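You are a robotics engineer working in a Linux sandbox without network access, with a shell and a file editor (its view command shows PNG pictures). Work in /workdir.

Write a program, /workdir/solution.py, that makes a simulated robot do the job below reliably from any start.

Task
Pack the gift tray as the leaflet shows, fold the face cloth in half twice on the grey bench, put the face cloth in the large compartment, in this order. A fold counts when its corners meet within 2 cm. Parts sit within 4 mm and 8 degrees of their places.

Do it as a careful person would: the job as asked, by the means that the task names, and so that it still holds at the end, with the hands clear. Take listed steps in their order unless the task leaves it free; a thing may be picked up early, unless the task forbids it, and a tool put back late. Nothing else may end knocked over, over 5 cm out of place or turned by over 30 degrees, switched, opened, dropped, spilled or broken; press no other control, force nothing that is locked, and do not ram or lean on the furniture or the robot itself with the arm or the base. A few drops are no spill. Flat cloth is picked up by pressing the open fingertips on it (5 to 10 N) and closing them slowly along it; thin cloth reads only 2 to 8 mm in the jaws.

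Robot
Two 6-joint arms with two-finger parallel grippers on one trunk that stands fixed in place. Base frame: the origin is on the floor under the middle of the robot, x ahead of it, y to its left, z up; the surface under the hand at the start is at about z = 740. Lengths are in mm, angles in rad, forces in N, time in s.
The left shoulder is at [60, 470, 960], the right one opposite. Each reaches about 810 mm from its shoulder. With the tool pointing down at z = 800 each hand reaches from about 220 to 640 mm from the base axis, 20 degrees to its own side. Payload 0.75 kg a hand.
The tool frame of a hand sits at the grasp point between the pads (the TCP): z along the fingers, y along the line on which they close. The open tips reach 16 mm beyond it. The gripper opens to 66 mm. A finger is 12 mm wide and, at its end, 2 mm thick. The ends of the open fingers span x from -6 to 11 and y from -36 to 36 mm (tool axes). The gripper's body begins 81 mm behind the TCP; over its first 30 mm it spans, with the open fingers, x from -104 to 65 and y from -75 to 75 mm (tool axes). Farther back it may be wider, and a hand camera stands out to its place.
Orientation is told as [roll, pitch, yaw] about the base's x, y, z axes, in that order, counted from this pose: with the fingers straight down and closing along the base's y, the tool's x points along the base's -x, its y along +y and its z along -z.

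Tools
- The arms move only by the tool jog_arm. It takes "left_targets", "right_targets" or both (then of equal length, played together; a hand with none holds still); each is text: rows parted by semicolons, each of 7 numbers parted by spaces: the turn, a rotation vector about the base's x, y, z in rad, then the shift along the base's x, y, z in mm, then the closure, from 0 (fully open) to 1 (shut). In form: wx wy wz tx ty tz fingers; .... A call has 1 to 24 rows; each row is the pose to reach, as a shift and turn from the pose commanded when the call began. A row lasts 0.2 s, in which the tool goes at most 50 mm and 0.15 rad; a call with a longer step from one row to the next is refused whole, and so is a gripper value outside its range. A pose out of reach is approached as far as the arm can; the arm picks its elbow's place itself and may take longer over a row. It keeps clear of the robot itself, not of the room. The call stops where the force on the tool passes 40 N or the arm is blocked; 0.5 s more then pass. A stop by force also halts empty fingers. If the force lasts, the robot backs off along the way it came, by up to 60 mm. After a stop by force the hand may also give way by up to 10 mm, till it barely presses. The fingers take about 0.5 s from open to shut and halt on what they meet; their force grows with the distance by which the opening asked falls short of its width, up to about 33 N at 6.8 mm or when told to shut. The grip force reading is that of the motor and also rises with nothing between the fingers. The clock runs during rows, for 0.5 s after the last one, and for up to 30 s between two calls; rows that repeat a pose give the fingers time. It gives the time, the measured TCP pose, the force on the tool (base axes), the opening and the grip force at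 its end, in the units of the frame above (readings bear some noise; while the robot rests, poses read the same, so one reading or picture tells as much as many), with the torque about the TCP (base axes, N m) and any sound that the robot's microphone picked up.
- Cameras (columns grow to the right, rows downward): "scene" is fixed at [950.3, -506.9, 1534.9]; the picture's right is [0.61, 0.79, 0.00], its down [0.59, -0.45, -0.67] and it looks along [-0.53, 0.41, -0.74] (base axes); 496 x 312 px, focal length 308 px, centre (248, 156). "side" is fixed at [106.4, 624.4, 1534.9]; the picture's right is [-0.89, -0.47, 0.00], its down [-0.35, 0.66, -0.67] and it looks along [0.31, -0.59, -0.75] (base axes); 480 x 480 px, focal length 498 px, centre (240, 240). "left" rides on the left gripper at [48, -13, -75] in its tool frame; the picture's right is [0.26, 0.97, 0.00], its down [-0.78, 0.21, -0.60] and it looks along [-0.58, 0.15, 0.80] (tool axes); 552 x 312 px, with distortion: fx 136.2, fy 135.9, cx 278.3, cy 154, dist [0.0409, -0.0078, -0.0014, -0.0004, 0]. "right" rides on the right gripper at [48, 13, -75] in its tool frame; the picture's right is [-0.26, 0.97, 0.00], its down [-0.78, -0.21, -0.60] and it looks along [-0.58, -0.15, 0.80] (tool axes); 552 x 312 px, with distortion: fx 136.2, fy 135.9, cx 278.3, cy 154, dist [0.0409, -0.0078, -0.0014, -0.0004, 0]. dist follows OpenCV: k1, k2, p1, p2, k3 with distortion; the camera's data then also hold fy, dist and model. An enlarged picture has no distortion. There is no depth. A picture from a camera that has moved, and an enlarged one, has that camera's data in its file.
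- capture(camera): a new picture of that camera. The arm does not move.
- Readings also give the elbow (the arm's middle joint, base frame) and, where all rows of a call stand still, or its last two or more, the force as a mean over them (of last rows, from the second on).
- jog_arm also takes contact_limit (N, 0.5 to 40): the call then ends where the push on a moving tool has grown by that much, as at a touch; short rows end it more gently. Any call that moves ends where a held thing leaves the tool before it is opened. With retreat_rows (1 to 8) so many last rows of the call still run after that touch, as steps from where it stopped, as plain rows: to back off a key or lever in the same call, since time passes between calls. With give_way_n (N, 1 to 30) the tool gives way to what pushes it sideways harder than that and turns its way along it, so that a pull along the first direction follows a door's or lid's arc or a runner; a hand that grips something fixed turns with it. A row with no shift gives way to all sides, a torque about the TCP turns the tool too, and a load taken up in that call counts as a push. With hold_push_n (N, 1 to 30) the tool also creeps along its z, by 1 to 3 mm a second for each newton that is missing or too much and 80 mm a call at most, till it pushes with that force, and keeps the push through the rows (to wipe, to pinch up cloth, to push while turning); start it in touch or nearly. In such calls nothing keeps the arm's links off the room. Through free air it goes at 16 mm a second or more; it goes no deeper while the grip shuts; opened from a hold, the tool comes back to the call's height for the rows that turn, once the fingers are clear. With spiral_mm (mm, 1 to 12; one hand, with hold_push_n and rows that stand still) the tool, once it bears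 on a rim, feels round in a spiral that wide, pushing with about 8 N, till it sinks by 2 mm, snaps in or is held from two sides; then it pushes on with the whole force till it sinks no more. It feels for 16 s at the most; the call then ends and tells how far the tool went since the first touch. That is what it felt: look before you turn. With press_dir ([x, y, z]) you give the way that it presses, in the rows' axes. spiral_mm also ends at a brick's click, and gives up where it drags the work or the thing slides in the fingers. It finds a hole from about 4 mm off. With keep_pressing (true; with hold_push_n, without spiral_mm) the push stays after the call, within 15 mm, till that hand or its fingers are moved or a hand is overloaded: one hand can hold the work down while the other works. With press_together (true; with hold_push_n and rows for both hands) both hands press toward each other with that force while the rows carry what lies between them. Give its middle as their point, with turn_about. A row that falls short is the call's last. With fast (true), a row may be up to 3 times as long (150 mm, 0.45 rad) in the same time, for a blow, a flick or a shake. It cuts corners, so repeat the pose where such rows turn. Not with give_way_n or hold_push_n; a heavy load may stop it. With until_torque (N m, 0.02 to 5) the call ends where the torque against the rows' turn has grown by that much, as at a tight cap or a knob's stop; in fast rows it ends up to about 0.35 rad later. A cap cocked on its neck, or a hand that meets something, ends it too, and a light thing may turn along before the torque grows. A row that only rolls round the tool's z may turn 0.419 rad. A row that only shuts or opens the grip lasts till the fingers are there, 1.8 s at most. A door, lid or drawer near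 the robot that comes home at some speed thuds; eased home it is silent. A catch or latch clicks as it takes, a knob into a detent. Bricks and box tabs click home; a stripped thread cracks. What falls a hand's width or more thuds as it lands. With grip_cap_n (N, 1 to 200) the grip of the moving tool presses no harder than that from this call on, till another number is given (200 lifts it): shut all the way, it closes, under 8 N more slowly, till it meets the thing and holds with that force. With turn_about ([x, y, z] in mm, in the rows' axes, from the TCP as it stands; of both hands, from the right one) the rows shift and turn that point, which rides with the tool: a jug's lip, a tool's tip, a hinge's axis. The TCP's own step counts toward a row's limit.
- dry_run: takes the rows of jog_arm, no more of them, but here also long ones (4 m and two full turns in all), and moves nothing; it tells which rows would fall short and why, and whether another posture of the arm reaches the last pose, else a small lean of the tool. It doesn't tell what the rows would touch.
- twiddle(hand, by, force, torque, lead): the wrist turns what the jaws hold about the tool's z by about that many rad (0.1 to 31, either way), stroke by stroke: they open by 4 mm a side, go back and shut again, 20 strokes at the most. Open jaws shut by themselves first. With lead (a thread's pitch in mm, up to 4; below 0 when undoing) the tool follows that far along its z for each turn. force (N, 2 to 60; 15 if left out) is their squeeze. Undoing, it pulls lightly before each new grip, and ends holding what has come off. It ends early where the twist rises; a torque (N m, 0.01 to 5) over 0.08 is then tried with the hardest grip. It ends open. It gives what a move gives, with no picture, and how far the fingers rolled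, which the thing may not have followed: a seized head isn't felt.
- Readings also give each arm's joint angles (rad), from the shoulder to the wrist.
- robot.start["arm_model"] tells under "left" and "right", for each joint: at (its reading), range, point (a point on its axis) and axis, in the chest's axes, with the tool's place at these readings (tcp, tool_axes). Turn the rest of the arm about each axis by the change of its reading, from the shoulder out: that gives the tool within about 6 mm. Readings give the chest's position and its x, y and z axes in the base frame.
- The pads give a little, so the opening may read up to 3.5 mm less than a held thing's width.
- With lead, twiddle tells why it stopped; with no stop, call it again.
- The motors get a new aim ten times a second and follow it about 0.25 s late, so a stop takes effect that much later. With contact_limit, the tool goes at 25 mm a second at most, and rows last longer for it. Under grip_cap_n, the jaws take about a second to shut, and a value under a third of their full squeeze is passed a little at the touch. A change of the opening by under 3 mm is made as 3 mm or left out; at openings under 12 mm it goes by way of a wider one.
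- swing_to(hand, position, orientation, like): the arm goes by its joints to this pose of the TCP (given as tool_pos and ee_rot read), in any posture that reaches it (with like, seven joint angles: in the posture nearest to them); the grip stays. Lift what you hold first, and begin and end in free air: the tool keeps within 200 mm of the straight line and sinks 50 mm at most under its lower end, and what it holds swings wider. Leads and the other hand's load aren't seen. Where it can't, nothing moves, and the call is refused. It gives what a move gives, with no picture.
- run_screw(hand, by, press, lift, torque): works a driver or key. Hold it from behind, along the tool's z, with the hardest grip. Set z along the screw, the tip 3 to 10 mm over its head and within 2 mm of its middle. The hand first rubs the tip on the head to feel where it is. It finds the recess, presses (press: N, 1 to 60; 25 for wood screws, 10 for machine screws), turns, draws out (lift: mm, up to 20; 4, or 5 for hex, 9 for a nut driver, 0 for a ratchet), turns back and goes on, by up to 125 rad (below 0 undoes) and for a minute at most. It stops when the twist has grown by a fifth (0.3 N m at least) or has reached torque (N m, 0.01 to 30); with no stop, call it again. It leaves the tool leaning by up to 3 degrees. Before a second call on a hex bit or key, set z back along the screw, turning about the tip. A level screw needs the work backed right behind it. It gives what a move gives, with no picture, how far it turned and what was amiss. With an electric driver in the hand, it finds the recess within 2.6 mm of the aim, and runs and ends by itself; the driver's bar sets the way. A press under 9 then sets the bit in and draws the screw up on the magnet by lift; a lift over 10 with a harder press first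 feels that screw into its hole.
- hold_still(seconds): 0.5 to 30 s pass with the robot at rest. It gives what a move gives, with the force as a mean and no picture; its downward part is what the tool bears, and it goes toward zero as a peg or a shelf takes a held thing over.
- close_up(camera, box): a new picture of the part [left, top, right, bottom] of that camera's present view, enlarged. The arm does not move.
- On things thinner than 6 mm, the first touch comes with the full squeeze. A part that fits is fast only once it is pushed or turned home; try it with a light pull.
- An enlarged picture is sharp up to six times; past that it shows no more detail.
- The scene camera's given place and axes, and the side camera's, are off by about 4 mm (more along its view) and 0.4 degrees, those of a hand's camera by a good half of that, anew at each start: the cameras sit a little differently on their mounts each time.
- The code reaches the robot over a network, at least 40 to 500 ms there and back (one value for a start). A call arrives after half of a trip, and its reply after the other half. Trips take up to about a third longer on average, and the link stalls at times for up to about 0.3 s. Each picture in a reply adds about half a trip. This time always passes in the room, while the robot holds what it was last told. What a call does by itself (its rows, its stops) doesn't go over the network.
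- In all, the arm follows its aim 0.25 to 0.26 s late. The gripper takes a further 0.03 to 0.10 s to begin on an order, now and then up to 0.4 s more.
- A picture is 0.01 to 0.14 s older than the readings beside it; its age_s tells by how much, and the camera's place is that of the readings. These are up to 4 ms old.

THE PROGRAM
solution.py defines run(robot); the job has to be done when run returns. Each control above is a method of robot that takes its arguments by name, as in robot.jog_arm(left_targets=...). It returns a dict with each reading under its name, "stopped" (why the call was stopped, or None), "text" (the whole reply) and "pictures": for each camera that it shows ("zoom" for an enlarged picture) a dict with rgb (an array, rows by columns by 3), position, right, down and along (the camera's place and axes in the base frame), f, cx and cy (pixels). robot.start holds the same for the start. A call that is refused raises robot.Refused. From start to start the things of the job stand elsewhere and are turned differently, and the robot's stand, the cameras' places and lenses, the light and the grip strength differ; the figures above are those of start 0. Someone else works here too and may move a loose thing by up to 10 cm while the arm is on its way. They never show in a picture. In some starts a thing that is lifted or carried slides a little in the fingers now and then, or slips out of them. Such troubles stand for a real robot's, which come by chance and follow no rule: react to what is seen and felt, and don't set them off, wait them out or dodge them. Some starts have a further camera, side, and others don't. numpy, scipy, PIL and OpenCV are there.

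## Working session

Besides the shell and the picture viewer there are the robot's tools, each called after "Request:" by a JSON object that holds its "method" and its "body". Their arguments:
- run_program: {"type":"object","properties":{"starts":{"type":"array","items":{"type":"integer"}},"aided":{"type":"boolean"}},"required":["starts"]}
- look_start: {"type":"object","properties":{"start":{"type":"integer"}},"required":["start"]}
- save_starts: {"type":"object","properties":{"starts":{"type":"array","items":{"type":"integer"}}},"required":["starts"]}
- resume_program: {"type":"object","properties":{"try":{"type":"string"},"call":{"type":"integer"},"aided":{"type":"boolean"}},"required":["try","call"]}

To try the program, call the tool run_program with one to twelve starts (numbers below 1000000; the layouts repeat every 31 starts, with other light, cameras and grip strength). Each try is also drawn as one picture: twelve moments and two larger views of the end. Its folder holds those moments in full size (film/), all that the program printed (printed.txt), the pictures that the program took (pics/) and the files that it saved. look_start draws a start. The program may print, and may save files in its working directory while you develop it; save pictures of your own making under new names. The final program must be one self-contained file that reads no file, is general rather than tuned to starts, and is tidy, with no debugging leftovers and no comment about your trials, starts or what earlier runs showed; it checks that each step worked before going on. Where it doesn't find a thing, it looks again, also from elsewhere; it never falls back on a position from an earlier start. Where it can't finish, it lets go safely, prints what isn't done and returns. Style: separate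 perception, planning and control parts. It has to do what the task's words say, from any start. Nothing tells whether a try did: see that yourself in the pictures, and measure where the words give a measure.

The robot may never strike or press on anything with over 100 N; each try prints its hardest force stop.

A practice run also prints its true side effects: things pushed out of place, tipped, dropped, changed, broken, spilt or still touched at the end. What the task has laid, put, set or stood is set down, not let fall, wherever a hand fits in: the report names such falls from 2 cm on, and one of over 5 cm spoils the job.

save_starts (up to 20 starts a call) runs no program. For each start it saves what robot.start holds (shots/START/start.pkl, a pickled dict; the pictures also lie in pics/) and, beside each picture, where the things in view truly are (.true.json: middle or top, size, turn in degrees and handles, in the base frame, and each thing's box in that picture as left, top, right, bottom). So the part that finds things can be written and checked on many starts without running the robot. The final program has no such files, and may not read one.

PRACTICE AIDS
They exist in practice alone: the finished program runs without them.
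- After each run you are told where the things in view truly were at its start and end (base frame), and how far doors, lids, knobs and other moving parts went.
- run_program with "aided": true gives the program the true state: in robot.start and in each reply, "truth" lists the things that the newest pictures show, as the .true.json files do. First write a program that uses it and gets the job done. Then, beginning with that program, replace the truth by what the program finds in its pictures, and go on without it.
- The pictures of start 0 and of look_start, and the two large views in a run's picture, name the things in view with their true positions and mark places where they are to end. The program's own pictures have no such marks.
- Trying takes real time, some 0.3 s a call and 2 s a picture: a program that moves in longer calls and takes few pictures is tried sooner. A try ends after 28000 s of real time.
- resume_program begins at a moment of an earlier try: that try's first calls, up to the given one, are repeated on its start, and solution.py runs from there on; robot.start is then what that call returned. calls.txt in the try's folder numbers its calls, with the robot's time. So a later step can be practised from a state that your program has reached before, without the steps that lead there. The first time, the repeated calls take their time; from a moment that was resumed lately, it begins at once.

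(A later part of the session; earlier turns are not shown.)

```bash
cd /workdir; ls; wc -l src/*.py exp/*.py tools/*; cat tools/mk.sh; cat src/a_geometry.py src/b_models.py
```

```text
__pycache__
an
exp
pics
runs
shots
solution.py
src
start0
tmp
tools
  163 src/a_geometry.py
   52 src/b_models.py
  392 src/c_perception.py
   97 src/d_planning.py
  125 src/e_control.py
  325 src/f_packing.py
   68 exp/base.py
   36 exp/dbg.py
   29 exp/e1.py
   31 exp/e2.py
   28 exp/e3.py
   10 exp/e4.py
   24 exp/e5.py
   10 exp/p1.py
   23 exp/spy2.py
    2 tools/mk.sh
   15 tools/mont.py
 1430 total
#!/bin/sh
cd /workdir; cat src/*.py exp/dbg.py exp/spy2.py "$@" > solution.py; python3 -m py_compile solution.py
"""Pack the gift tray, fold the face cloth twice and lay it in the large compartment.

Lengths are in mm and angles in rad. A frame is a 4 x 4 matrix. A pose is the vector
[x, y, z, yaw, lean_x, lean_y] of the fingertips of a tool that points down but for its lean.
"""
import itertools

import cv2
import numpy as np
from scipy import ndimage
from scipy.spatial import ConvexHull
from scipy.spatial.transform import Rotation

BENCH = 740.0
HANDS = ("left", "right")


class Trouble(Exception):
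    """A step that could not be done."""


# ======================================================================== geometry

UP = np.array([0.0, 0.0, 1.0])
TOOL_DOWN = np.diag([-1.0, 1.0, -1.0])
FINGERTIPS = np.array([3.3, 0.0, 16.0])


def turn(vector):
    return cv2.Rodrigues(np.array(vector, float))[0]


def turn_vector(axes):
    return Rotation.from_matrix(axes).as_rotvec()


def nearest_turn(matrix):
    u, _, v = np.linalg.svd(matrix)
    return u @ v


def norm(vector):
    return np.linalg.norm(vector, axis=-1)


def unit(vector):
    return vector / np.maximum(norm(vector), 1e-9)[..., None]


def wrap(angle, period=2 * np.pi):
    return (angle + period / 2) % period - period / 2


def heading(angle):
    return np.array([np.cos(angle), np.sin(angle)])


def angle_of(vector):
    return np.arctan2(vector[1], vector[0])


def frame(origin, axes=np.eye(3)):
    result = np.eye(4)
    result[:3, :3], result[:3, 3] = axes, origin
    return result


def level_frame(x, y, z, yaw):
    return frame([x, y, z], turn(UP * yaw))


def nudge(change):
    """The frame of a small shift and turn."""
    return frame(change[:3], turn(change[3:6]))


def inverse(rigid):
    return frame(-rigid[:3, :3].T @ rigid[:3, 3], rigid[:3, :3].T)


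def apply(rigid, points):
    return points @ rigid[:3, :3].T + rigid[:3, 3]


def yaw_of(rigid):
    return angle_of(rigid[:, 0])


def tilt_of(rigid):
    return np.arccos(np.clip(rigid[2, 2], -1, 1))


def make_pose(place, z, yaw, lean=(0.0, 0.0)):
    return np.array([place[0], place[1], z, yaw, lean[0], lean[1]])


def raised(pose, by):
    return pose + np.array([0, 0, by, 0, 0, 0])


def tool_frame(pose):
    axes = turn([pose[5], -pose[4], 0]) @ turn(UP * pose[3]) @ TOOL_DOWN
    return frame(pose[:3] - axes @ FINGERTIPS, axes)


def drawn_back(pose, by):
    """The pose moved backward along the fingers."""
    return pose - np.r_[by * tool_frame(pose)[:3, 2], 0, 0, 0]


def pose_of(tool, near_yaw):
    pointing = tool[:3, 2]
    lean = unit(pointing[:2]) * np.arccos(np.clip(-pointing[2], -1, 1))
    yaw = angle_of((turn([-lean[1], lean[0], 0]) @ tool[:3, :3] @ TOOL_DOWN)[:, 0])
    return np.r_[apply(tool, FINGERTIPS), near_yaw + wrap(yaw - near_yaw), lean]


class Arm:
    """Kinematics of one arm."""

    JOINTS = [0, 1, 3, 4, 5, 6]
    HAND_LENGTH = 200.0

    def __init__(self, model, chest):
        self.zero = np.array(model["at"])[self.JOINTS]
        self.points = np.array(model["point"])[self.JOINTS] + chest
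        self.axes = unit(np.array(model["axis"])[self.JOINTS])
        self.tool = frame(np.array(model["tcp"]) + chest, nearest_turn(np.array(model["tool_axes"]).T))
        self.shoulder = self.points[1]

    def links(self, joints):
        link = np.eye(4)
        for point, axis, angle in zip(self.points, self.axes, joints - self.zero):
            axes = turn(axis * angle)
            link = link @ frame(point - axes @ point, axes)
            yield link

    def tool_at(self, joints):
        *_, last = self.links(joints)
        return last @ self.tool

    def joints_for(self, target, joints):
        """The joint angles near the given ones that bring the tool nearest to the target."""
        for _ in range(25):
            links = list(self.links(joints))
            tool = links[-1] @ self.tool
            miss = np.r_[target[:3, 3] - tool[:3, 3], 200 * turn_vector(target[:3, :3] @ tool[:3, :3].T)]
            if norm(miss) < 0.02:
                break
            axes = np.array([link[:3, :3] @ axis for link, axis in zip(links, self.axes)])
            points = np.array([apply(link, point) for link, point in zip(links, self.points)])
            slopes = np.hstack([np.cross(axes, tool[:3, 3] - points), 200 * axes]).T
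            step = np.linalg.solve(slopes.T @ slopes + 25 * np.eye(6), slopes.T @ miss)
            joints = joints + step / max(1.0, abs(step).max() / 0.3)
        return joints

    def bearing(self, place):
        return angle_of(np.asarray(place)[:2] - self.shoulder[:2])

    def stretch(self, pose):
        """How far the wrist is from the shoulder in this pose."""
        tool = tool_frame(pose)
        return norm(tool[:3, 3] - self.HAND_LENGTH * tool[:3, 2] - self.shoulder)


# ================================================================= the things' shapes

def block(x, y, z):
    """Corners of the box with these three ranges."""
    return np.array(list(itertools.product(x, y, z)), float)


def ring(radius, z, centre=(0.0, 0.0), count=32):
    return np.array([[*(centre + radius * heading(a)), z] for a in np.arange(count) * 2 * np.pi / count])


def rounded_block(length, width, height, corner, foot, brim):
    """Points of a box on z = 0 whose upright, lower and upper edges are rounded with these radii."""
    centres = itertools.product((corner - length / 2, length / 2 - corner), (corner - width / 2, width / 2 - corner))
    levels = [(z, radius * inset) for rise, inset in ((0, 1), (0.3, 0.3), (1, 0))
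              for z, radius in ((rise * foot, foot), (height - rise * brim, brim))]
    points = np.vstack([ring(corner - inset, z, centre, 16) for centre in centres for z, inset in levels])
    return points[ConvexHull(points).vertices]


class Shape:
    """Convex pieces, and the mix of log red, green and blue that is higher inside them than around them."""

    def __init__(self, name, size, pieces, contrast, colour=None, hollows=()):
        self.name, self.size, self.pieces = name, np.array(size, float), pieces
        self.contrast, self.colour, self.hollows = np.array(contrast), colour, hollows


def finger_pieces(gap):
    """The ends of both fingers, in the tool's frame."""
    finger = np.array([[-1.6, 0.2, 16], [8.2, 0.2, 16], [-1.6, 2.2, 16], [8.2, 2.2, 16],
                       [-13, 3.3, -16], [14.4, 3.3, -16], [-13, 17.2, -16], [14.4, 17.2, -16]])
    return [(finger + [0, gap / 2, 0]) * [1, side, 1] for side in (1, -1)]


INSERT_TOP, TRAY_FLOOR, WELLS_X, WELLS_Y = 12.0, 4.0, -93.0, 79.0
LARGE_COMPARTMENT = np.array([50.0, 0.0, TRAY_FLOOR])
TRAY_WALLS = [block((-145, -141), (-110, 110), (0, 28)), block((-45, -41), (-110, 110), (0, 28)),
              block((-145, 145), (-110, -106), (0, 28)), block((-145, 145), (106, 110), (0, 28))]
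TRAY = Shape("gift tray", (290, 220, 28), [block((-145, 145), (-110, 110), (0, 28))], (0.4, 0, -1), "brown",
             [block((WELLS_X - 30.2, WELLS_X + 30.2), (-52.2, 52.2), [INSERT_TOP]),
              ring(20.2, INSERT_TOP, (WELLS_X, WELLS_Y)), ring(20.2, INSERT_TOP, (WELLS_X, -WELLS_Y))])
DISH = Shape("soap dish", (102, 58, 18), [rounded_block(102, 58, 18, 8.5, 5, 2)], (-1, 1, 0), "teal")
RACK = Shape("slatted rack", (88, 48, 23),
             [block((-44, 44), (16 * side, 24 * side), (0, 16.5)) for side in (1, -1)]
             + [block((x - 4.8, x + 4.8), (-24, 24), (16.5, 23)) for x in np.linspace(-39.2, 39.2, 5)],
             (1, 0, -1), "brown")
SOAP = Shape("guest soap", (66, 44, 22), [rounded_block(66, 44, 22, 3.5, 3, 3)], (1.2, -0.7, 0.5), "pink")
LIGHT = Shape("tea light", (38, 38, 24), [ring(18.5, 24)], (1, -1, 0), "pink")
FINGERS = Shape("fingers", (0, 0, 0), [], (-0.3, -0.3, -0.3))
```

```bash
cd /workdir; cat src/c_perception.py
```

```text
# ====================================================================== perception

class View:
    """An undistorted picture with its camera's data."""

    def __init__(self, camera, picture, joints=None, opening=None):
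        self.camera, self.joints, self.opening = camera, joints, opening
        self.read_frame = camera_frame(picture)
        self.focal, self.centre = picture["f"], np.array([picture["cx"], picture["cy"]]) - 0.5
        self.rgb = cv2.GaussianBlur(picture["rgb"].astype(np.float32), (0, 0), 0.7)
        self.log = np.log(self.rgb + 12)
        tint = np.ptp(self.log, axis=2)
        level = self.log.mean(axis=2)
        self.white = np.median(self.log[(tint < max(0.16, np.percentile(tint, 3))) & (level > 4.3)]
                               if ((tint < 0.16) & (level > 4.3)).mean() > 0.03 else np.full((1, 3), 5.0), axis=0)
        dark = (level < min(self.white.mean() - 0.62, 4.35)) & (tint < 0.2)
        self.robot = cv2.dilate(cv2.morphologyEx(dark.astype(np.uint8), cv2.MORPH_OPEN, np.ones((5, 5))),
                                np.ones((5, 5)))

    def pixels(self, points):
        """Where points in the camera's axes show."""
        return self.centre + self.focal * points[..., :2] / np.maximum(points[..., 2:], 1.0)

    def sample(self, image, pixels):
        """The image at these pixels; NaN outside it."""
        maps = pixels.astype(np.float32)
        return cv2.remap(image.astype(np.float32), maps[..., 0], maps[..., 1], cv2.INTER_LINEAR,
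                         borderMode=cv2.BORDER_CONSTANT, borderValue=(np.nan,) * 4)

    def coloured(self, colour):
        """Mask of the pixels of a colour class."""
        log = cv2.GaussianBlur(self.log, (0, 0), 0.7) - self.white
        red, blue, level = log[..., 0] - log[..., 1], log[..., 2] - log[..., 1], log.mean(axis=2)
        mask = {"teal": (red < -0.13) & (blue > -0.2) & (blue < 0.1),
                "brown": (red - blue > 0.24) & (red > 0.06) & (blue < -0.11) & (blue < -0.6 * red),
                "pink": (red > 0.11) & (blue > -0.4 * red - 0.05) & (blue < 0.55 * red),
                "purple": (blue > 0.14) & (red > 0.06) & (blue > 0.9 * red)}[colour]
        return mask & (level > -1.45)


def camera_frame(picture):
    return frame(picture["position"], nearest_turn(np.array([picture[k] for k in ("right", "down", "along")]).T))


class Plan:
    """A map of the bench as seen from above."""

    def __init__(self, low, high, cell):
        self.low, self.cell = np.array(low, float), cell
        self.places = np.stack(np.meshgrid(*(np.arange(a, b, cell) for a, b in zip(low, high))), axis=-1)

    def drawn(self, view, camera, image, z):
        """The image laid on the level z; NaN where the view does not reach."""
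        points = np.concatenate([self.places, np.full(self.places.shape[:2] + (1,), z)], axis=-1)
        return view.sample(image, view.pixels(apply(inverse(camera), points)).clip(-9, 9999))

    def disc(self, diameter):
        return cv2.getStructuringElement(cv2.MORPH_ELLIPSE, (int(diameter / self.cell) | 1,) * 2)

    def outlines(self, mask):
        """The outlines of the mask's patches, the largest first."""
        found = cv2.findContours(mask.astype(np.uint8), cv2.RETR_EXTERNAL, cv2.CHAIN_APPROX_NONE)[0]
        return [self.low + self.cell * c[:, 0] for c in sorted(found, key=cv2.contourArea, reverse=True)]


def stencils(shape, yaw, cell):
    """Pairs of masks: where the shape's colour should show from above, and where it should not."""
    border = 20 if shape is TRAY else 11
    half = int((norm(shape.size[:2]) / 2 + border) / cell) + 1
    grid = np.stack(np.meshgrid(*[np.arange(-half, half + 1) * cell] * 2), axis=-1)
    x, y = grid @ heading(yaw), grid @ heading(yaw + np.pi / 2)
    beyond = norm(grid) - 19 if shape is LIGHT else np.maximum(abs(x) - shape.size[0] / 2, abs(y) - shape.size[1] / 2)
    inside, outside = beyond < -1, (beyond > 3) & (beyond < border)
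    if shape is not TRAY:
        return [(inside, outside)]
    insert = (abs(x - WELLS_X) < 46) & (abs(y) < 104)
    cut_out = (abs(x - WELLS_X) < 27) & (abs(y) < 49)
    return [(inside & ~insert, outside), (cut_out, insert & (abs(x - WELLS_X) > 30))]


def sightings(view, camera, shape, low, high, count=3):
    """Places in an area that look like the shape, as (score, place, yaw), the likeliest first."""
    margin = shape.size[0] / 2 + 25
    plan = Plan(np.asarray(low) - margin, np.asarray(high) + margin, 5.0 if shape is TRAY else 2.5)
    z = BENCH + shape.size[2] * (1.0 if shape is LIGHT else 0.5)
    seen = (plan.drawn(view, camera, view.robot, z) < 0.5).astype(np.float32)
    mask = (plan.drawn(view, camera, view.coloured(shape.colour), z) > 0.5).astype(np.float32)
    if shape is not TRAY:
        mask = cv2.morphologyEx(mask, cv2.MORPH_CLOSE, plan.disc(17))

    def share(stencil):
        kernel = (stencil / stencil.sum()).astype(np.float32)
        visible, coloured = (cv2.filter2D(image, -1, kernel, borderType=cv2.BORDER_CONSTANT)
                             for image in (seen, mask * seen))
        return (coloured + 0.15 * (1 - visible)) / (visible + 0.3 * (1 - visible))

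    yaws = [0.0] if shape is LIGHT else np.radians(np.arange(0, 360 if shape is TRAY else 180, 7.5))
    scores = [np.mean([share(inside) - share(outside) for inside, outside in stencils(shape, yaw, plan.cell)], axis=0)
              for yaw in yaws]
    best, which = np.max(scores, axis=0), np.argmax(scores, axis=0)
    best[~((plan.places >= low) & (plan.places <= high)).all(axis=2)] = 0
    result = []
    while len(result) < count and best.max() > 0.42:
        peak = np.unravel_index(best.argmax(), best.shape)
        result.append((best[peak], plan.places[peak], yaws[which[peak]]))
        best[norm(plan.places - plan.places[peak]) < 0.45 * (shape.size[0] + shape.size[1])] = 0
    return result


def covered_bench(world, views, plan, colours):
    """Mask of the cells that show one of the colours in some view and bare bench in none."""
    result = np.zeros(plan.places.shape[:2], bool)
    for z in (BENCH + 3, BENCH + 22):
        taken, bare = np.zeros_like(result), np.zeros_like(result)
        for view in views:
            camera = world.camera(view)
            shown = plan.drawn(view, camera, np.any([view.coloured(colour) for colour in colours], axis=0), z)
            taken |= shown > 0.5
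            bare |= (shown < 0.5) & (plan.drawn(view, camera, view.robot, z) < 0.5)
        result |= taken & ~bare
    return cv2.morphologyEx(result.astype(np.uint8), cv2.MORPH_OPEN, plan.disc(12)) > 0


def flat_outline(piece, to_camera):
    """The piece's corners that make its outline, in order, and where they lie in the picture plane."""
    points = apply(to_camera, piece)
    flat = points[:, :2] / np.maximum(points[:, 2:], 1.0)
    order = cv2.convexHull((flat * 1000).astype(np.float32), returnPoints=False)[:, 0]
    return piece[order], flat[order]


def covered(flat_points, outline, margin=0.0):
    """Which points of the picture plane lie within a convex outline."""
    sides = unit(np.roll(outline, -1, axis=0) - outline)
    offsets = flat_points[:, None] - outline
    return (sides[:, 0] * offsets[..., 1] - sides[:, 1] * offsets[..., 0] > -margin).all(axis=1)


def rim_points(piece, to_camera, spacing):
    """Points along the piece's outline, with their places and outward normals in the picture plane."""
    corners, flat = flat_outline(piece, to_camera)
    following = np.roll(corners, -1, axis=0)
    lengths = np.maximum(norm(following - corners), 1e-6)
    ends = np.cumsum(lengths)
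    along = np.arange(spacing / 2, ends[-1], spacing)
    side = np.searchsorted(ends, along)
    points = following[side] + (corners - following)[side] * ((ends[side] - along) / lengths[side])[:, None]
    tangents = unit(np.roll(flat, -1, axis=0) - flat)[side]
    seen = apply(to_camera, points)
    ahead = seen[:, 2] > 15
    return points[ahead], seen[ahead, :2] / seen[ahead, 2:], (tangents[:, ::-1] * [1, -1])[ahead]


def visible_rims(view, shape, to_camera, screens):
    """Points of the shape's outline that nothing hides, with their outward normals in the picture."""
    pieces = finger_pieces(view.opening) if shape is FINGERS else shape.pieces
    outlines = [flat_outline(piece, to_camera)[1] for piece in pieces]
    pixel = 1 / view.focal
    groups = []
    for k, piece in enumerate(pieces):
        points, flat, normals = rim_points(piece, to_camera, 1.2 if shape is FINGERS else shape.size[1] / 30)
        free = points[:, 2] > -12 if shape is FINGERS else np.ones(len(points), bool)
        for other in outlines[:k] + outlines[k + 1:]:
            free &= ~covered(flat + 3 * pixel * normals, other, 1.5 * pixel)
        groups.append((points[free], flat[free], normals[free]))
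    for piece in shape.hollows:
        points, flat, normals = rim_points(piece, to_camera, 3.0)
        free = np.ones(len(points), bool)
        for wall in TRAY_WALLS:
            free &= ~covered(flat, flat_outline(wall, to_camera)[1], 4 * pixel)
        groups.append((points[free], flat[free], normals[free]))
    points, flat, normals = (np.concatenate(column) for column in zip(*groups))
    pixels = view.centre + view.focal * flat
    free = ((pixels > 6) & (pixels < np.array(view.robot.shape[::-1]) - 7)).all(axis=1)
    for screen in screens:
        free &= ~covered(flat, screen, 4 * pixel)
    if shape is not FINGERS:
        free[free] = view.robot[tuple(pixels[free].round().astype(int).T[::-1])] == 0
    return points[free], pixels[free], normals[free]


def find_edges(view, shape, pixels, normals, reach):
    """How far along each normal the shape's edge lies, in pixels; NaN where none shows."""
    offsets = np.arange(-np.ceil(reach) - 5, np.ceil(reach) + 5.1, 0.5)
    lines = pixels[:, None] + offsets[:, None] * normals[:, None]
    profile = view.sample(view.log @ shape.contrast, lines)
    if shape is not FINGERS:
        profile[~(view.sample(view.robot, lines) < 0.5)] = np.nan
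    smooth = ndimage.uniform_filter1d(np.nan_to_num(profile), 4, axis=1) + 0 * profile
    steps = np.nan_to_num(smooth[:, 6:-14] + smooth[:, 7:-13] - smooth[:, 14:-6] - smooth[:, 15:-5]) / 2
    middles = offsets[10:-10]
    best = np.argmax(steps * np.exp(-0.5 * (middles / reach) ** 2), axis=1)
    rows = np.arange(len(pixels))
    colours = np.nan_to_num(view.sample(view.rgb, lines))[rows[:, None], best[:, None] + np.arange(4, 17)]
    across = colours[:, :2].mean(axis=1) - colours[:, -2:].mean(axis=1)
    slopes = np.einsum("nkc,nc->nk", -np.diff(colours, axis=1), across)
    slopes = np.maximum(slopes - 0.3 * slopes.max(axis=1, keepdims=True), 0) + 1e-9
    fine = slopes @ np.arange(-2.75, 3, 0.5) / slopes.sum(axis=1)
    return np.where(steps[rows, best] > 0.07, middles[best] + fine, np.nan)


class Belief:
    """A Gaussian over named blocks of small corrections."""

    def __init__(self):
        self.blocks, self.mean, self.spread = {}, np.zeros(0), np.zeros((0, 0))

    def fade(self, name, keep, deviations):
        """Keeps a share of what is known of a block and adds fresh doubt."""
        if name not in self.blocks:
            self.blocks[name] = len(self.mean) + np.arange(len(deviations))
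            self.mean = np.pad(self.mean, (0, len(deviations)))
            self.spread = np.pad(self.spread, (0, len(deviations)))
        index = self.blocks[name]
        self.mean[index] *= keep
        self.spread[index] *= keep
        self.spread[:, index] *= keep
        self.spread[index, index] += np.square(deviations)


class Thing:
    """A thing's place: in the base frame, or in the tool's frame of the hand that holds it."""

    def __init__(self, shape):
        self.shape, self.base, self.holder = shape, None, None


class World:
    """What is known of the arms' errors and the things' places, and its upkeep from pictures."""

    JOINT_ERROR = np.radians([1.2, 1.0, 1.2, 3.0, 2.0, 2.0])
    JOINT_PLAY = np.radians([0.08, 0.08, 0.1, 0.2, 0.2, 0.2])
    MOUNT_ERROR = [2.5, 2.5, 2.5, 0.003, 0.003, 0.003]

    def __init__(self, start):
        self.arms = {hand: Arm(start["arm_model"][hand], np.array(start["chest position"])) for hand in HANDS}
        self.joints = {hand: np.array(start[hand + "_joint angles"])[Arm.JOINTS] for hand in HANDS}
        self.openings = {hand: start[hand + "_opening"] for hand in HANDS}
        self.mounts = {hand: inverse(self.arms[hand].tool_at(self.joints[hand]))
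                       @ camera_frame(start["pictures"][hand]) for hand in HANDS}
        self.belief = Belief()
        self.belief.fade("scene", 0, [4, 4, 6, 0.007, 0.007, 0.007])
        for hand in HANDS:
            self.belief.fade((hand, "joints"), 0, self.JOINT_ERROR)
            self.belief.fade((hand, "play"), 0, self.JOINT_PLAY)
            self.belief.fade((hand, "mount"), 0, self.MOUNT_ERROR)

    def part(self, name, mean=None):
        return (self.belief.mean if mean is None else mean)[self.belief.blocks[name]]

    def joint_offsets(self, hand, mean=None):
        return self.part((hand, "joints"), mean) + self.part((hand, "play"), mean)

    def arm_moved(self, hand, joints):
        """Takes a new reading; joints that have moved may sit differently in their play."""
        moved = norm(joints - self.joints[hand])
        keep = np.exp(-moved / 0.25)
        self.belief.fade((hand, "play"), keep, self.JOINT_PLAY * np.sqrt(1 - keep ** 2))
        self.belief.fade((hand, "joints"), 1, np.full(6, 0.0012 * np.sqrt(moved)))
        self.joints[hand] = joints

    def tool(self, hand):
        return self.arms[hand].tool_at(self.joints[hand] + self.joint_offsets(hand))

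    def camera(self, view, mean=None):
        if view.camera not in HANDS:
            return view.read_frame @ nudge(self.part(view.camera, mean))
        arm = self.arms[view.camera]
        error = arm.tool_at(view.joints + self.joint_offsets(view.camera, mean)) @ inverse(arm.tool_at(view.joints))
        return error @ view.read_frame @ nudge(self.part((view.camera, "mount"), mean))

    def place_of(self, thing):
        own = thing.base @ nudge(self.part(thing))
        return self.tool(thing.holder) @ own if thing.holder else own

    def put(self, thing, base, deviations, holder=None):
        thing.base, thing.holder = base, holder
        self.belief.fade(thing, 0, deviations)

    def lay(self, thing, place, yaw, doubt, z=BENCH):
        """Notes that the thing lies level at about this place."""
        self.put(thing, level_frame(*place, z, yaw), [doubt, doubt, 0.2, 0.002, 0.002, min(doubt / 60, 0.3)])

    def to_camera(self, view, things, mean):
        """Each thing's frame in the camera's axes."""
        from_base = inverse(self.camera(view, mean))
        result = []
        for thing in things:
            own = np.eye(4) if thing.shape is FINGERS else thing.base @ nudge(self.part(thing, mean))
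            if thing.holder or thing.shape is FINGERS:
                result.append(inverse(self.mounts[view.camera] @ nudge(self.part((view.camera, "mount"), mean))) @ own)
            else:
                result.append(from_base @ own)
        return result

    def fit(self, view, things, reaches, guess=None):
        """Fits the things' outlines, given from front to back, to the picture's edges.

        Returns the new mean and spread and, for each thing, the share of its outline that was found.
        """
        names = [(view.camera, kind) for kind in ("joints", "play", "mount")] if view.camera in HANDS else [view.camera]
        index = np.concatenate([self.belief.blocks[name] for name in names + things if name in self.belief.blocks])
        prior = np.linalg.inv(self.belief.spread)
        mean = self.belief.mean.copy() if guess is None else guess
        for reach in reaches:
            edges = self.edges(view, things, mean, reach)
            found = np.concatenate([~np.isnan(edge[3]) for edge in edges])
            doubt = np.concatenate([edge[4] for edge in edges])
            misses = self.misses(view, things, edges, mean)
            slopes = np.zeros((len(misses), len(mean)))
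            for k in index:
                slopes[:, k] = (self.misses(view, things, edges, mean + 1e-5 * np.eye(len(mean))[k]) - misses) / 1e-5
            step = np.zeros(len(mean))
            for scale in np.maximum([reach, reach / 2, reach / 3, reach / 4], 0.7):
                weights = found / (1 + ((misses + slopes @ step) / scale) ** 2) ** 2 / doubt ** 2
                information = prior + slopes.T * weights @ slopes
                step = np.linalg.solve(information, prior @ (self.belief.mean - mean) - slopes.T @ (weights * misses))
            mean = mean + step
        close = np.split(found & (abs(misses + slopes @ step) < 1.5), np.cumsum([len(e[0]) for e in edges])[:-1])
        return mean, np.linalg.inv(information), [part.sum() / max(len(part), 25) for part in close]

    def edges(self, view, things, mean, reach):
        result, screens = [], []
        for thing, to_camera in zip(things, self.to_camera(view, things, mean)):
            points, pixels, normals = visible_rims(view, thing.shape, to_camera, screens)
            offsets = find_edges(view, thing.shape, pixels, normals, reach) if len(points) else np.zeros(0)
            doubt = np.hypot(0.35, 0.2 * view.focal / apply(to_camera, points)[:, 2]) * np.sqrt(1 + len(points) / 12)
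            result.append((points, pixels, normals, offsets, doubt))
            if thing.shape is not FINGERS:
                body = np.vstack([ring(19, 0), ring(19, 24)] if thing.shape is LIGHT else thing.shape.pieces)
                screens.append(flat_outline(body, to_camera)[1])
        return result

    def misses(self, view, things, edges, mean):
        return np.concatenate([((view.pixels(apply(to_camera, points)) - pixels) * normals).sum(axis=1)
                               - np.nan_to_num(offsets) for to_camera, (points, pixels, normals, offsets, _)
                               in zip(self.to_camera(view, things, mean), edges)])

    def update(self, view, things, reach, guess=None, least=0.5):
        """Takes the fit in if every thing was found and the result is believable."""
        reaches = [*np.geomspace(max(reach, 3.0), 3.0, int(2.2 * np.log(max(reach, 3.0) / 3)) + 2), 2.5]
        mean, spread, shares = self.fit(view, things, reaches, guess)
        change = mean - self.belief.mean
        if min(shares) < least or change @ np.linalg.solve(self.belief.spread, change) > 60:
            return False
        self.belief.mean, self.belief.spread = mean, (spread + spread.T) / 2
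        return True

    def update_at(self, view, thing, place, yaw):
        """Updates with a thing that was sighted on the bench, whether or not it has been moved."""
        before = (thing.base, self.belief.mean.copy(), self.belief.spread.copy())
        reach = 8 * view.focal / norm(self.camera(view)[:3, 3] - [*place, BENCH])
        period = 2 * np.pi if thing.shape is TRAY else np.pi
        turned = 0.0 if thing.shape is LIGHT else wrap(yaw - yaw_of(thing.base), period)
        guess = self.belief.mean.copy()
        guess[self.belief.blocks[thing]] = [*apply(inverse(thing.base), np.array([*place, BENCH]))[:2], 0, 0, 0, turned]
        if abs(thing.base[2, 3] - BENCH) < 1 and self.update(view, [thing], reach, guess):
            return True
        self.lay(thing, place, yaw, 20)
        if self.update(view, [thing], reach):
            return True
        thing.base, self.belief.mean, self.belief.spread = before
        return False

    def outline_points(self, thing):
        half = thing.shape.size / 2
        return apply(self.place_of(thing), block((-half[0], half[0]), (-half[1], half[1]), (0, 2 * half[2])))


class Eyes:
    """Takes pictures."""

    def __init__(self, robot, world):
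        self.robot, self.world = robot, world

    def look(self, camera, points=None, margin=12):
        """A picture of the camera's whole view, or of the part in which the points show."""
        first = self.robot.start["pictures"][camera]
        size = np.array(first["rgb"].shape[1::-1], float)
        low, high = np.zeros(2), size
        if points is not None:
            place = self.world.tool(camera) @ self.world.mounts[camera] if camera in HANDS else camera_frame(first)
            seen = apply(inverse(place), points)
            pixels = [first["cx"], first["cy"]] + first["f"] * seen[:, :2] / np.maximum(seen[:, 2:], 10)
            low, high = (pixels.min(axis=0) - margin).clip(0, size), (pixels.max(axis=0) + margin).clip(0, size)
            half = size / 2 * np.clip(max((high - low) / size), 0.3, 1.0)
            middle = ((low + high) / 2).clip(half, size - half)
            low, high = middle - half, middle + half
        reply = self.robot.close_up(camera=camera, box=[round(float(value), 1) for value in (*low, *high)])
        return View(camera, reply["pictures"]["zoom"], self.world.joints.get(camera), self.world.openings.get(camera))
```

```bash
cd /workdir; cat src/d_planning.py src/e_control.py
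```

```text
# ======================================================================== planning

WORK_AREA = (np.array([235.0, -640.0]), np.array([700.0, 640.0]))
REACH = 588.0
CARRY_HEIGHT = 40.0
TRAVEL_Z = BENCH + 125
GRIP_HEIGHT = {DISH: 8.0, RACK: 12.0, SOAP: 7.0, LIGHT: 10.0}
GRIPPER_BODY = block((-104, 65), (-75, 75), (-111, -81))
RESTING = {"left": make_pose((300, 250), 1020, 0.0, (0.15, 0)), "right": make_pose((300, -290), 1020, 0.0, (0.15, 0))}


def lookouts(hand):
    """Poses from which a hand's camera sees its side of the bench."""
    rest = RESTING[hand]
    side = np.sign(rest[1])
    return [rest, rest + [0, 0, 20, 0, 0.4, 0], make_pose((330, 470 * side), 1040, 0.0, (0.35, 0)),
            make_pose((340, 110 * side), 1000, 0.0, (0.4, -0.2 * side))]


def turned_near(pose, arm):
    """The pose with its yaw counted so that the wrist need not wind round."""
    bearing = arm.bearing(pose)
    return np.r_[pose[:3], bearing + wrap(pose[3] - bearing), pose[4:]]


def strain(arm, pose, far):
    """How awkward a pose near the bench is. The gripper should stay short of x = far, where the leaflet leans."""
    body = apply(tool_frame(pose), GRIPPER_BODY)
    winding = abs(wrap(pose[3] - arm.bearing(pose)))
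    if arm.stretch(pose) > REACH or body[:, 2].min() < BENCH + 35 or winding > 2.7:
        return np.inf
    return norm(pose[4:]) + 0.1 * winding + max(0.0, (body[:, 0] - 0.5 * (body[:, 2] - BENCH)).max() - far) / 40


def best_pose(arm, place, z, yaws, far, sideways=(0.0,)):
    """The least awkward pose at a place that has one of the yaws and leans about its closing line, and its strain."""
    choices = []
    for yaw, lean, side in itertools.product(yaws, np.arange(-0.9, 0.91, 0.05), sideways):
        pose = turned_near(make_pose(place, z, yaw, lean * heading(yaw) + side * heading(yaw + np.pi / 2)), arm)
        choices.append((strain(arm, pose, far) + 4 * abs(side), pose))
    cost, pose = min(choices, key=lambda choice: choice[0])
    return pose, cost


def grasp_pose(arm, shape, place, far):
    """Where the fingers take a part across its width, and the pose's strain."""
    yaws = np.arange(12) * np.pi / 6 if shape is LIGHT else yaw_of(place) + np.array([0, np.pi])
    return best_pose(arm, place[:2, 3], place[2, 3] + GRIP_HEIGHT[shape], yaws, far, (0.0, -0.1, 0.1, -0.2, 0.2))


def placing_pose(arm, held, goal, yaws):
    """The pose that brings a held part to its goal, turned by that one of the yaws which suits the arm best."""
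    poses = [pose_of(goal @ level_frame(0, 0, 0, yaw) @ inverse(held), arm.bearing(goal[:2, 3])) for yaw in yaws]
    return min(poses, key=lambda pose: abs(pose[3] - arm.bearing(pose)) + max(0.0, arm.stretch(pose) - REACH) / 5)


def relay_goal(giver, taker, shape, held, clutter, front):
    """A free place on the bench at which one arm can set a held part down and the other can take it."""
    choices = []
    for x, y, yaw in itertools.product(front + np.arange(0, 200, 12), np.arange(-168, 169, 14), np.radians([90, 110, 70, 130, 50])):
        reach = norm(np.array([x, y]) - taker.shoulder[:2])
        if reach > REACH + 70:
            continue
        goal = level_frame(x, y, BENCH, yaw)
        local = abs(apply(inverse(goal), clutter)[:, :2]) - shape.size[:2] / 2 - [0, 14]
        room = min(norm(np.maximum(local, 0)).min(initial=35), 35)
        pose = placing_pose(giver, held, goal, (0, np.pi))
        if room > 3 and giver.stretch(pose) <= REACH:
            edge = max(0.0, front + 22 + abs(heading(yaw)[0]) * shape.size[0] / 2 - x)
            choices.append((max(0.0, reach - REACH + 8) / 30 + (35 - room) ** 2 / 250 + edge / 40
                            + 0.3 * abs(yaw - np.pi / 2) + reach / 2000, goal))
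    if not choices:
        raise Trouble("no free place between the arms")
    return min(choices, key=lambda choice: choice[0])[1]


def carry_path(start, end, lift, tall, radius, front):
    """Poses from above start to above end that keep low, going round tall things where that is not far.

    lift is the fingertips' height over the held part's foot; tall holds points on the tops of tall things.
    """
    def sampled(via):
        corners = np.array([start[:2], via, end[:2]])
        lengths = np.r_[0, np.cumsum(norm(np.diff(corners, axis=0)) + 1e-6)]
        along = np.linspace(0, lengths[-1], int(lengths[-1] / 28) + 2)
        places = np.array([np.interp(along, lengths, column) for column in corners.T]).T
        gaps = norm(places[:, None] - tall[:, :2]) - radius
        return places, (tall[:, 2] + 12 - 2 * np.maximum(gaps, 0)).max(axis=1, initial=BENCH + CARRY_HEIGHT)

    middle = (start[:2] + end[:2]) / 2
    vias = [np.maximum(middle + [dx, dy], [front + 10, -np.inf]) for dx in range(-150, 91, 30) for dy in (-50, 0, 50)]
    places, heights = min((sampled(via) for via in [middle, *vias]), key=lambda route: (
        norm(np.diff(route[0], axis=0)).sum() + 3 * (route[1] - BENCH - CARRY_HEIGHT).sum()))
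    shares = np.linspace(0, 1, len(places))[:, None]
    return list(np.c_[places, heights + lift, start[3:] + shares * (end[3:] - start[3:])])


# ========================================================================= control

class Hand:
    """One arm's readings, and what is known of its commands."""

    FRICTION = np.array([4.0, 14.0, 7.5, 5.0, 6.0, 4.0]) / 1000
    SAG = np.array([0.0, 0.0, -22.0, 0.0, 11.0, 0.0]) / 1000
    WIDEST = 66.0

    def __init__(self, name, world, start):
        self.name, self.world, self.arm = name, world, world.arms[name]
        self.lead = np.zeros(6)
        self.read(start)
        self.gap = self.opening if self.opening < self.WIDEST - 1 else self.WIDEST

    def read(self, reply):
        self.world.arm_moved(self.name, np.array(reply[self.name + "_joint angles"])[Arm.JOINTS])
        self.opening = self.world.openings[self.name] = reply[self.name + "_opening"]

    @property
    def tool(self):
        return self.world.tool(self.name)

    @property
    def pose(self):
        tool = self.tool
        return pose_of(tool, self.arm.bearing(tool[:3, 3]))

    def command(self):
        """The frame that the motors are thought to aim at."""
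        return self.arm.tool_at(self.world.joints[self.name] + self.SAG + self.lead)

    def commands_for(self, poses):
        """Frames to command so that the tool passes these poses in spite of the joints' friction."""
        offsets = self.world.joint_offsets(self.name)
        joints = resting = self.world.joints[self.name]
        for pose in poses:
            joints = self.arm.joints_for(tool_frame(pose), joints + offsets) - offsets
            moving = abs(joints - resting) > 0.0012
            self.lead = np.where(moving, np.sign(joints - resting) * self.FRICTION, self.lead)
            resting = np.where(moving, joints, resting)
            yield self.arm.tool_at(resting + self.SAG + self.lead)


class Motion:
    """Moves the hands along paths of poses."""

    def __init__(self, robot, world):
        self.robot = robot
        self.hands = {name: Hand(name, world, robot.start) for name in HANDS}

    def call(self, tool, **arguments):
        reply = getattr(self.robot, tool)(**arguments)
        for hand in self.hands.values():
            hand.read(reply)
        return reply

    def follow(self, paths, step=36.0, gaps=None, **options):
        """Takes each hand through its poses, in step with the other. Tells why it stopped, if it did."""
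        corners = {hand: np.array([hand.pose, *path]) for hand, path in paths.items()}
        legs = np.max([np.maximum(norm(np.diff(c[:, :3], axis=0)), 290 * norm(np.diff(c[:, 3:], axis=0)))
                       for c in corners.values()], axis=0)
        times = np.concatenate([k + np.linspace(0, 1, max(1, int(np.ceil(leg / step))) + 1)[1:]
                                for k, leg in enumerate(legs)])
        plans = {}
        for hand, poses in corners.items():
            dense = np.array([np.interp(times, np.arange(len(poses)), column) for column in poses.T]).T
            frames = [hand.command(), *hand.commands_for(dense)]
            gap = (gaps or {}).get(hand, hand.gap)
            plans[hand] = list(zip(frames, np.linspace(hand.gap, gap, len(frames))))
        return self.play(self.refined(plans), options)

    @staticmethod
    def refined(plans):
        """The plans with rows put in where a step would be too long."""
        result = {hand: plan[:1] for hand, plan in plans.items()}
        for k in range(1, len(next(iter(plans.values())))):
            steps = {hand: row_between(plan[k - 1][0], plan[k][0]) for hand, plan in plans.items()}
            count = int(max(max(norm(s[:3]) / 0.145, norm(s[3:]) / 48) for s in steps.values())) + 1
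            for hand, step in steps.items():
                before = plans[hand][k - 1][0]
                result[hand] += [(frame(before[:3, 3] + step[3:] * share, turn(step[:3] * share) @ before[:3, :3]),
                                  plans[hand][k][1]) for share in np.arange(1, count + 1) / count]
        return result

    def play(self, plans, options):
        rows = len(next(iter(plans.values()))) - 1
        for part in np.array_split(np.arange(1, rows + 1), (rows + 23) // 24):
            targets = {}
            for hand, plan in plans.items():
                targets[hand.name + "_targets"] = ";".join(
                    " ".join("%.4f" % value for value in
                             [*row_between(plan[part[0] - 1][0], plan[k][0]), 1 - plan[k][1] / Hand.WIDEST])
                    for k in part)
                hand.gap = plan[part[-1]][1]
            stopped = self.call("jog_arm", **targets, **options)["stopped"]
            if stopped:
                for hand in plans:
                    hand.lead = np.zeros(6)
                return stopped
        return None

    def settle(self, targets, within=1.5, tries=3):
        """Corrects what is left of a move."""
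        for _ in range(tries):
            misses = {hand: pose - hand.pose for hand, pose in targets.items()}
            paths = {hand: [targets[hand]] for hand, miss in misses.items()
                     if max(norm(miss[:2]), abs(miss[2]) / 2, 80 * norm(miss[3:])) > within}
            if not paths or self.follow(paths):
                return

    def set_jaws(self, gaps, rows=1, **options):
        """Brings the jaws to these gaps while the arms stand still."""
        plans = {hand: [(np.eye(4), value) for value in np.linspace(hand.gap, gap, rows + 1)]
                 for hand, gap in gaps.items()}
        return self.play(plans, options)

    def wait(self, seconds):
        self.call("hold_still", seconds=seconds)


def row_between(first, second):
    return np.r_[turn_vector(second[:3, :3] @ first[:3, :3].T), second[:3, 3] - first[:3, 3]]
```

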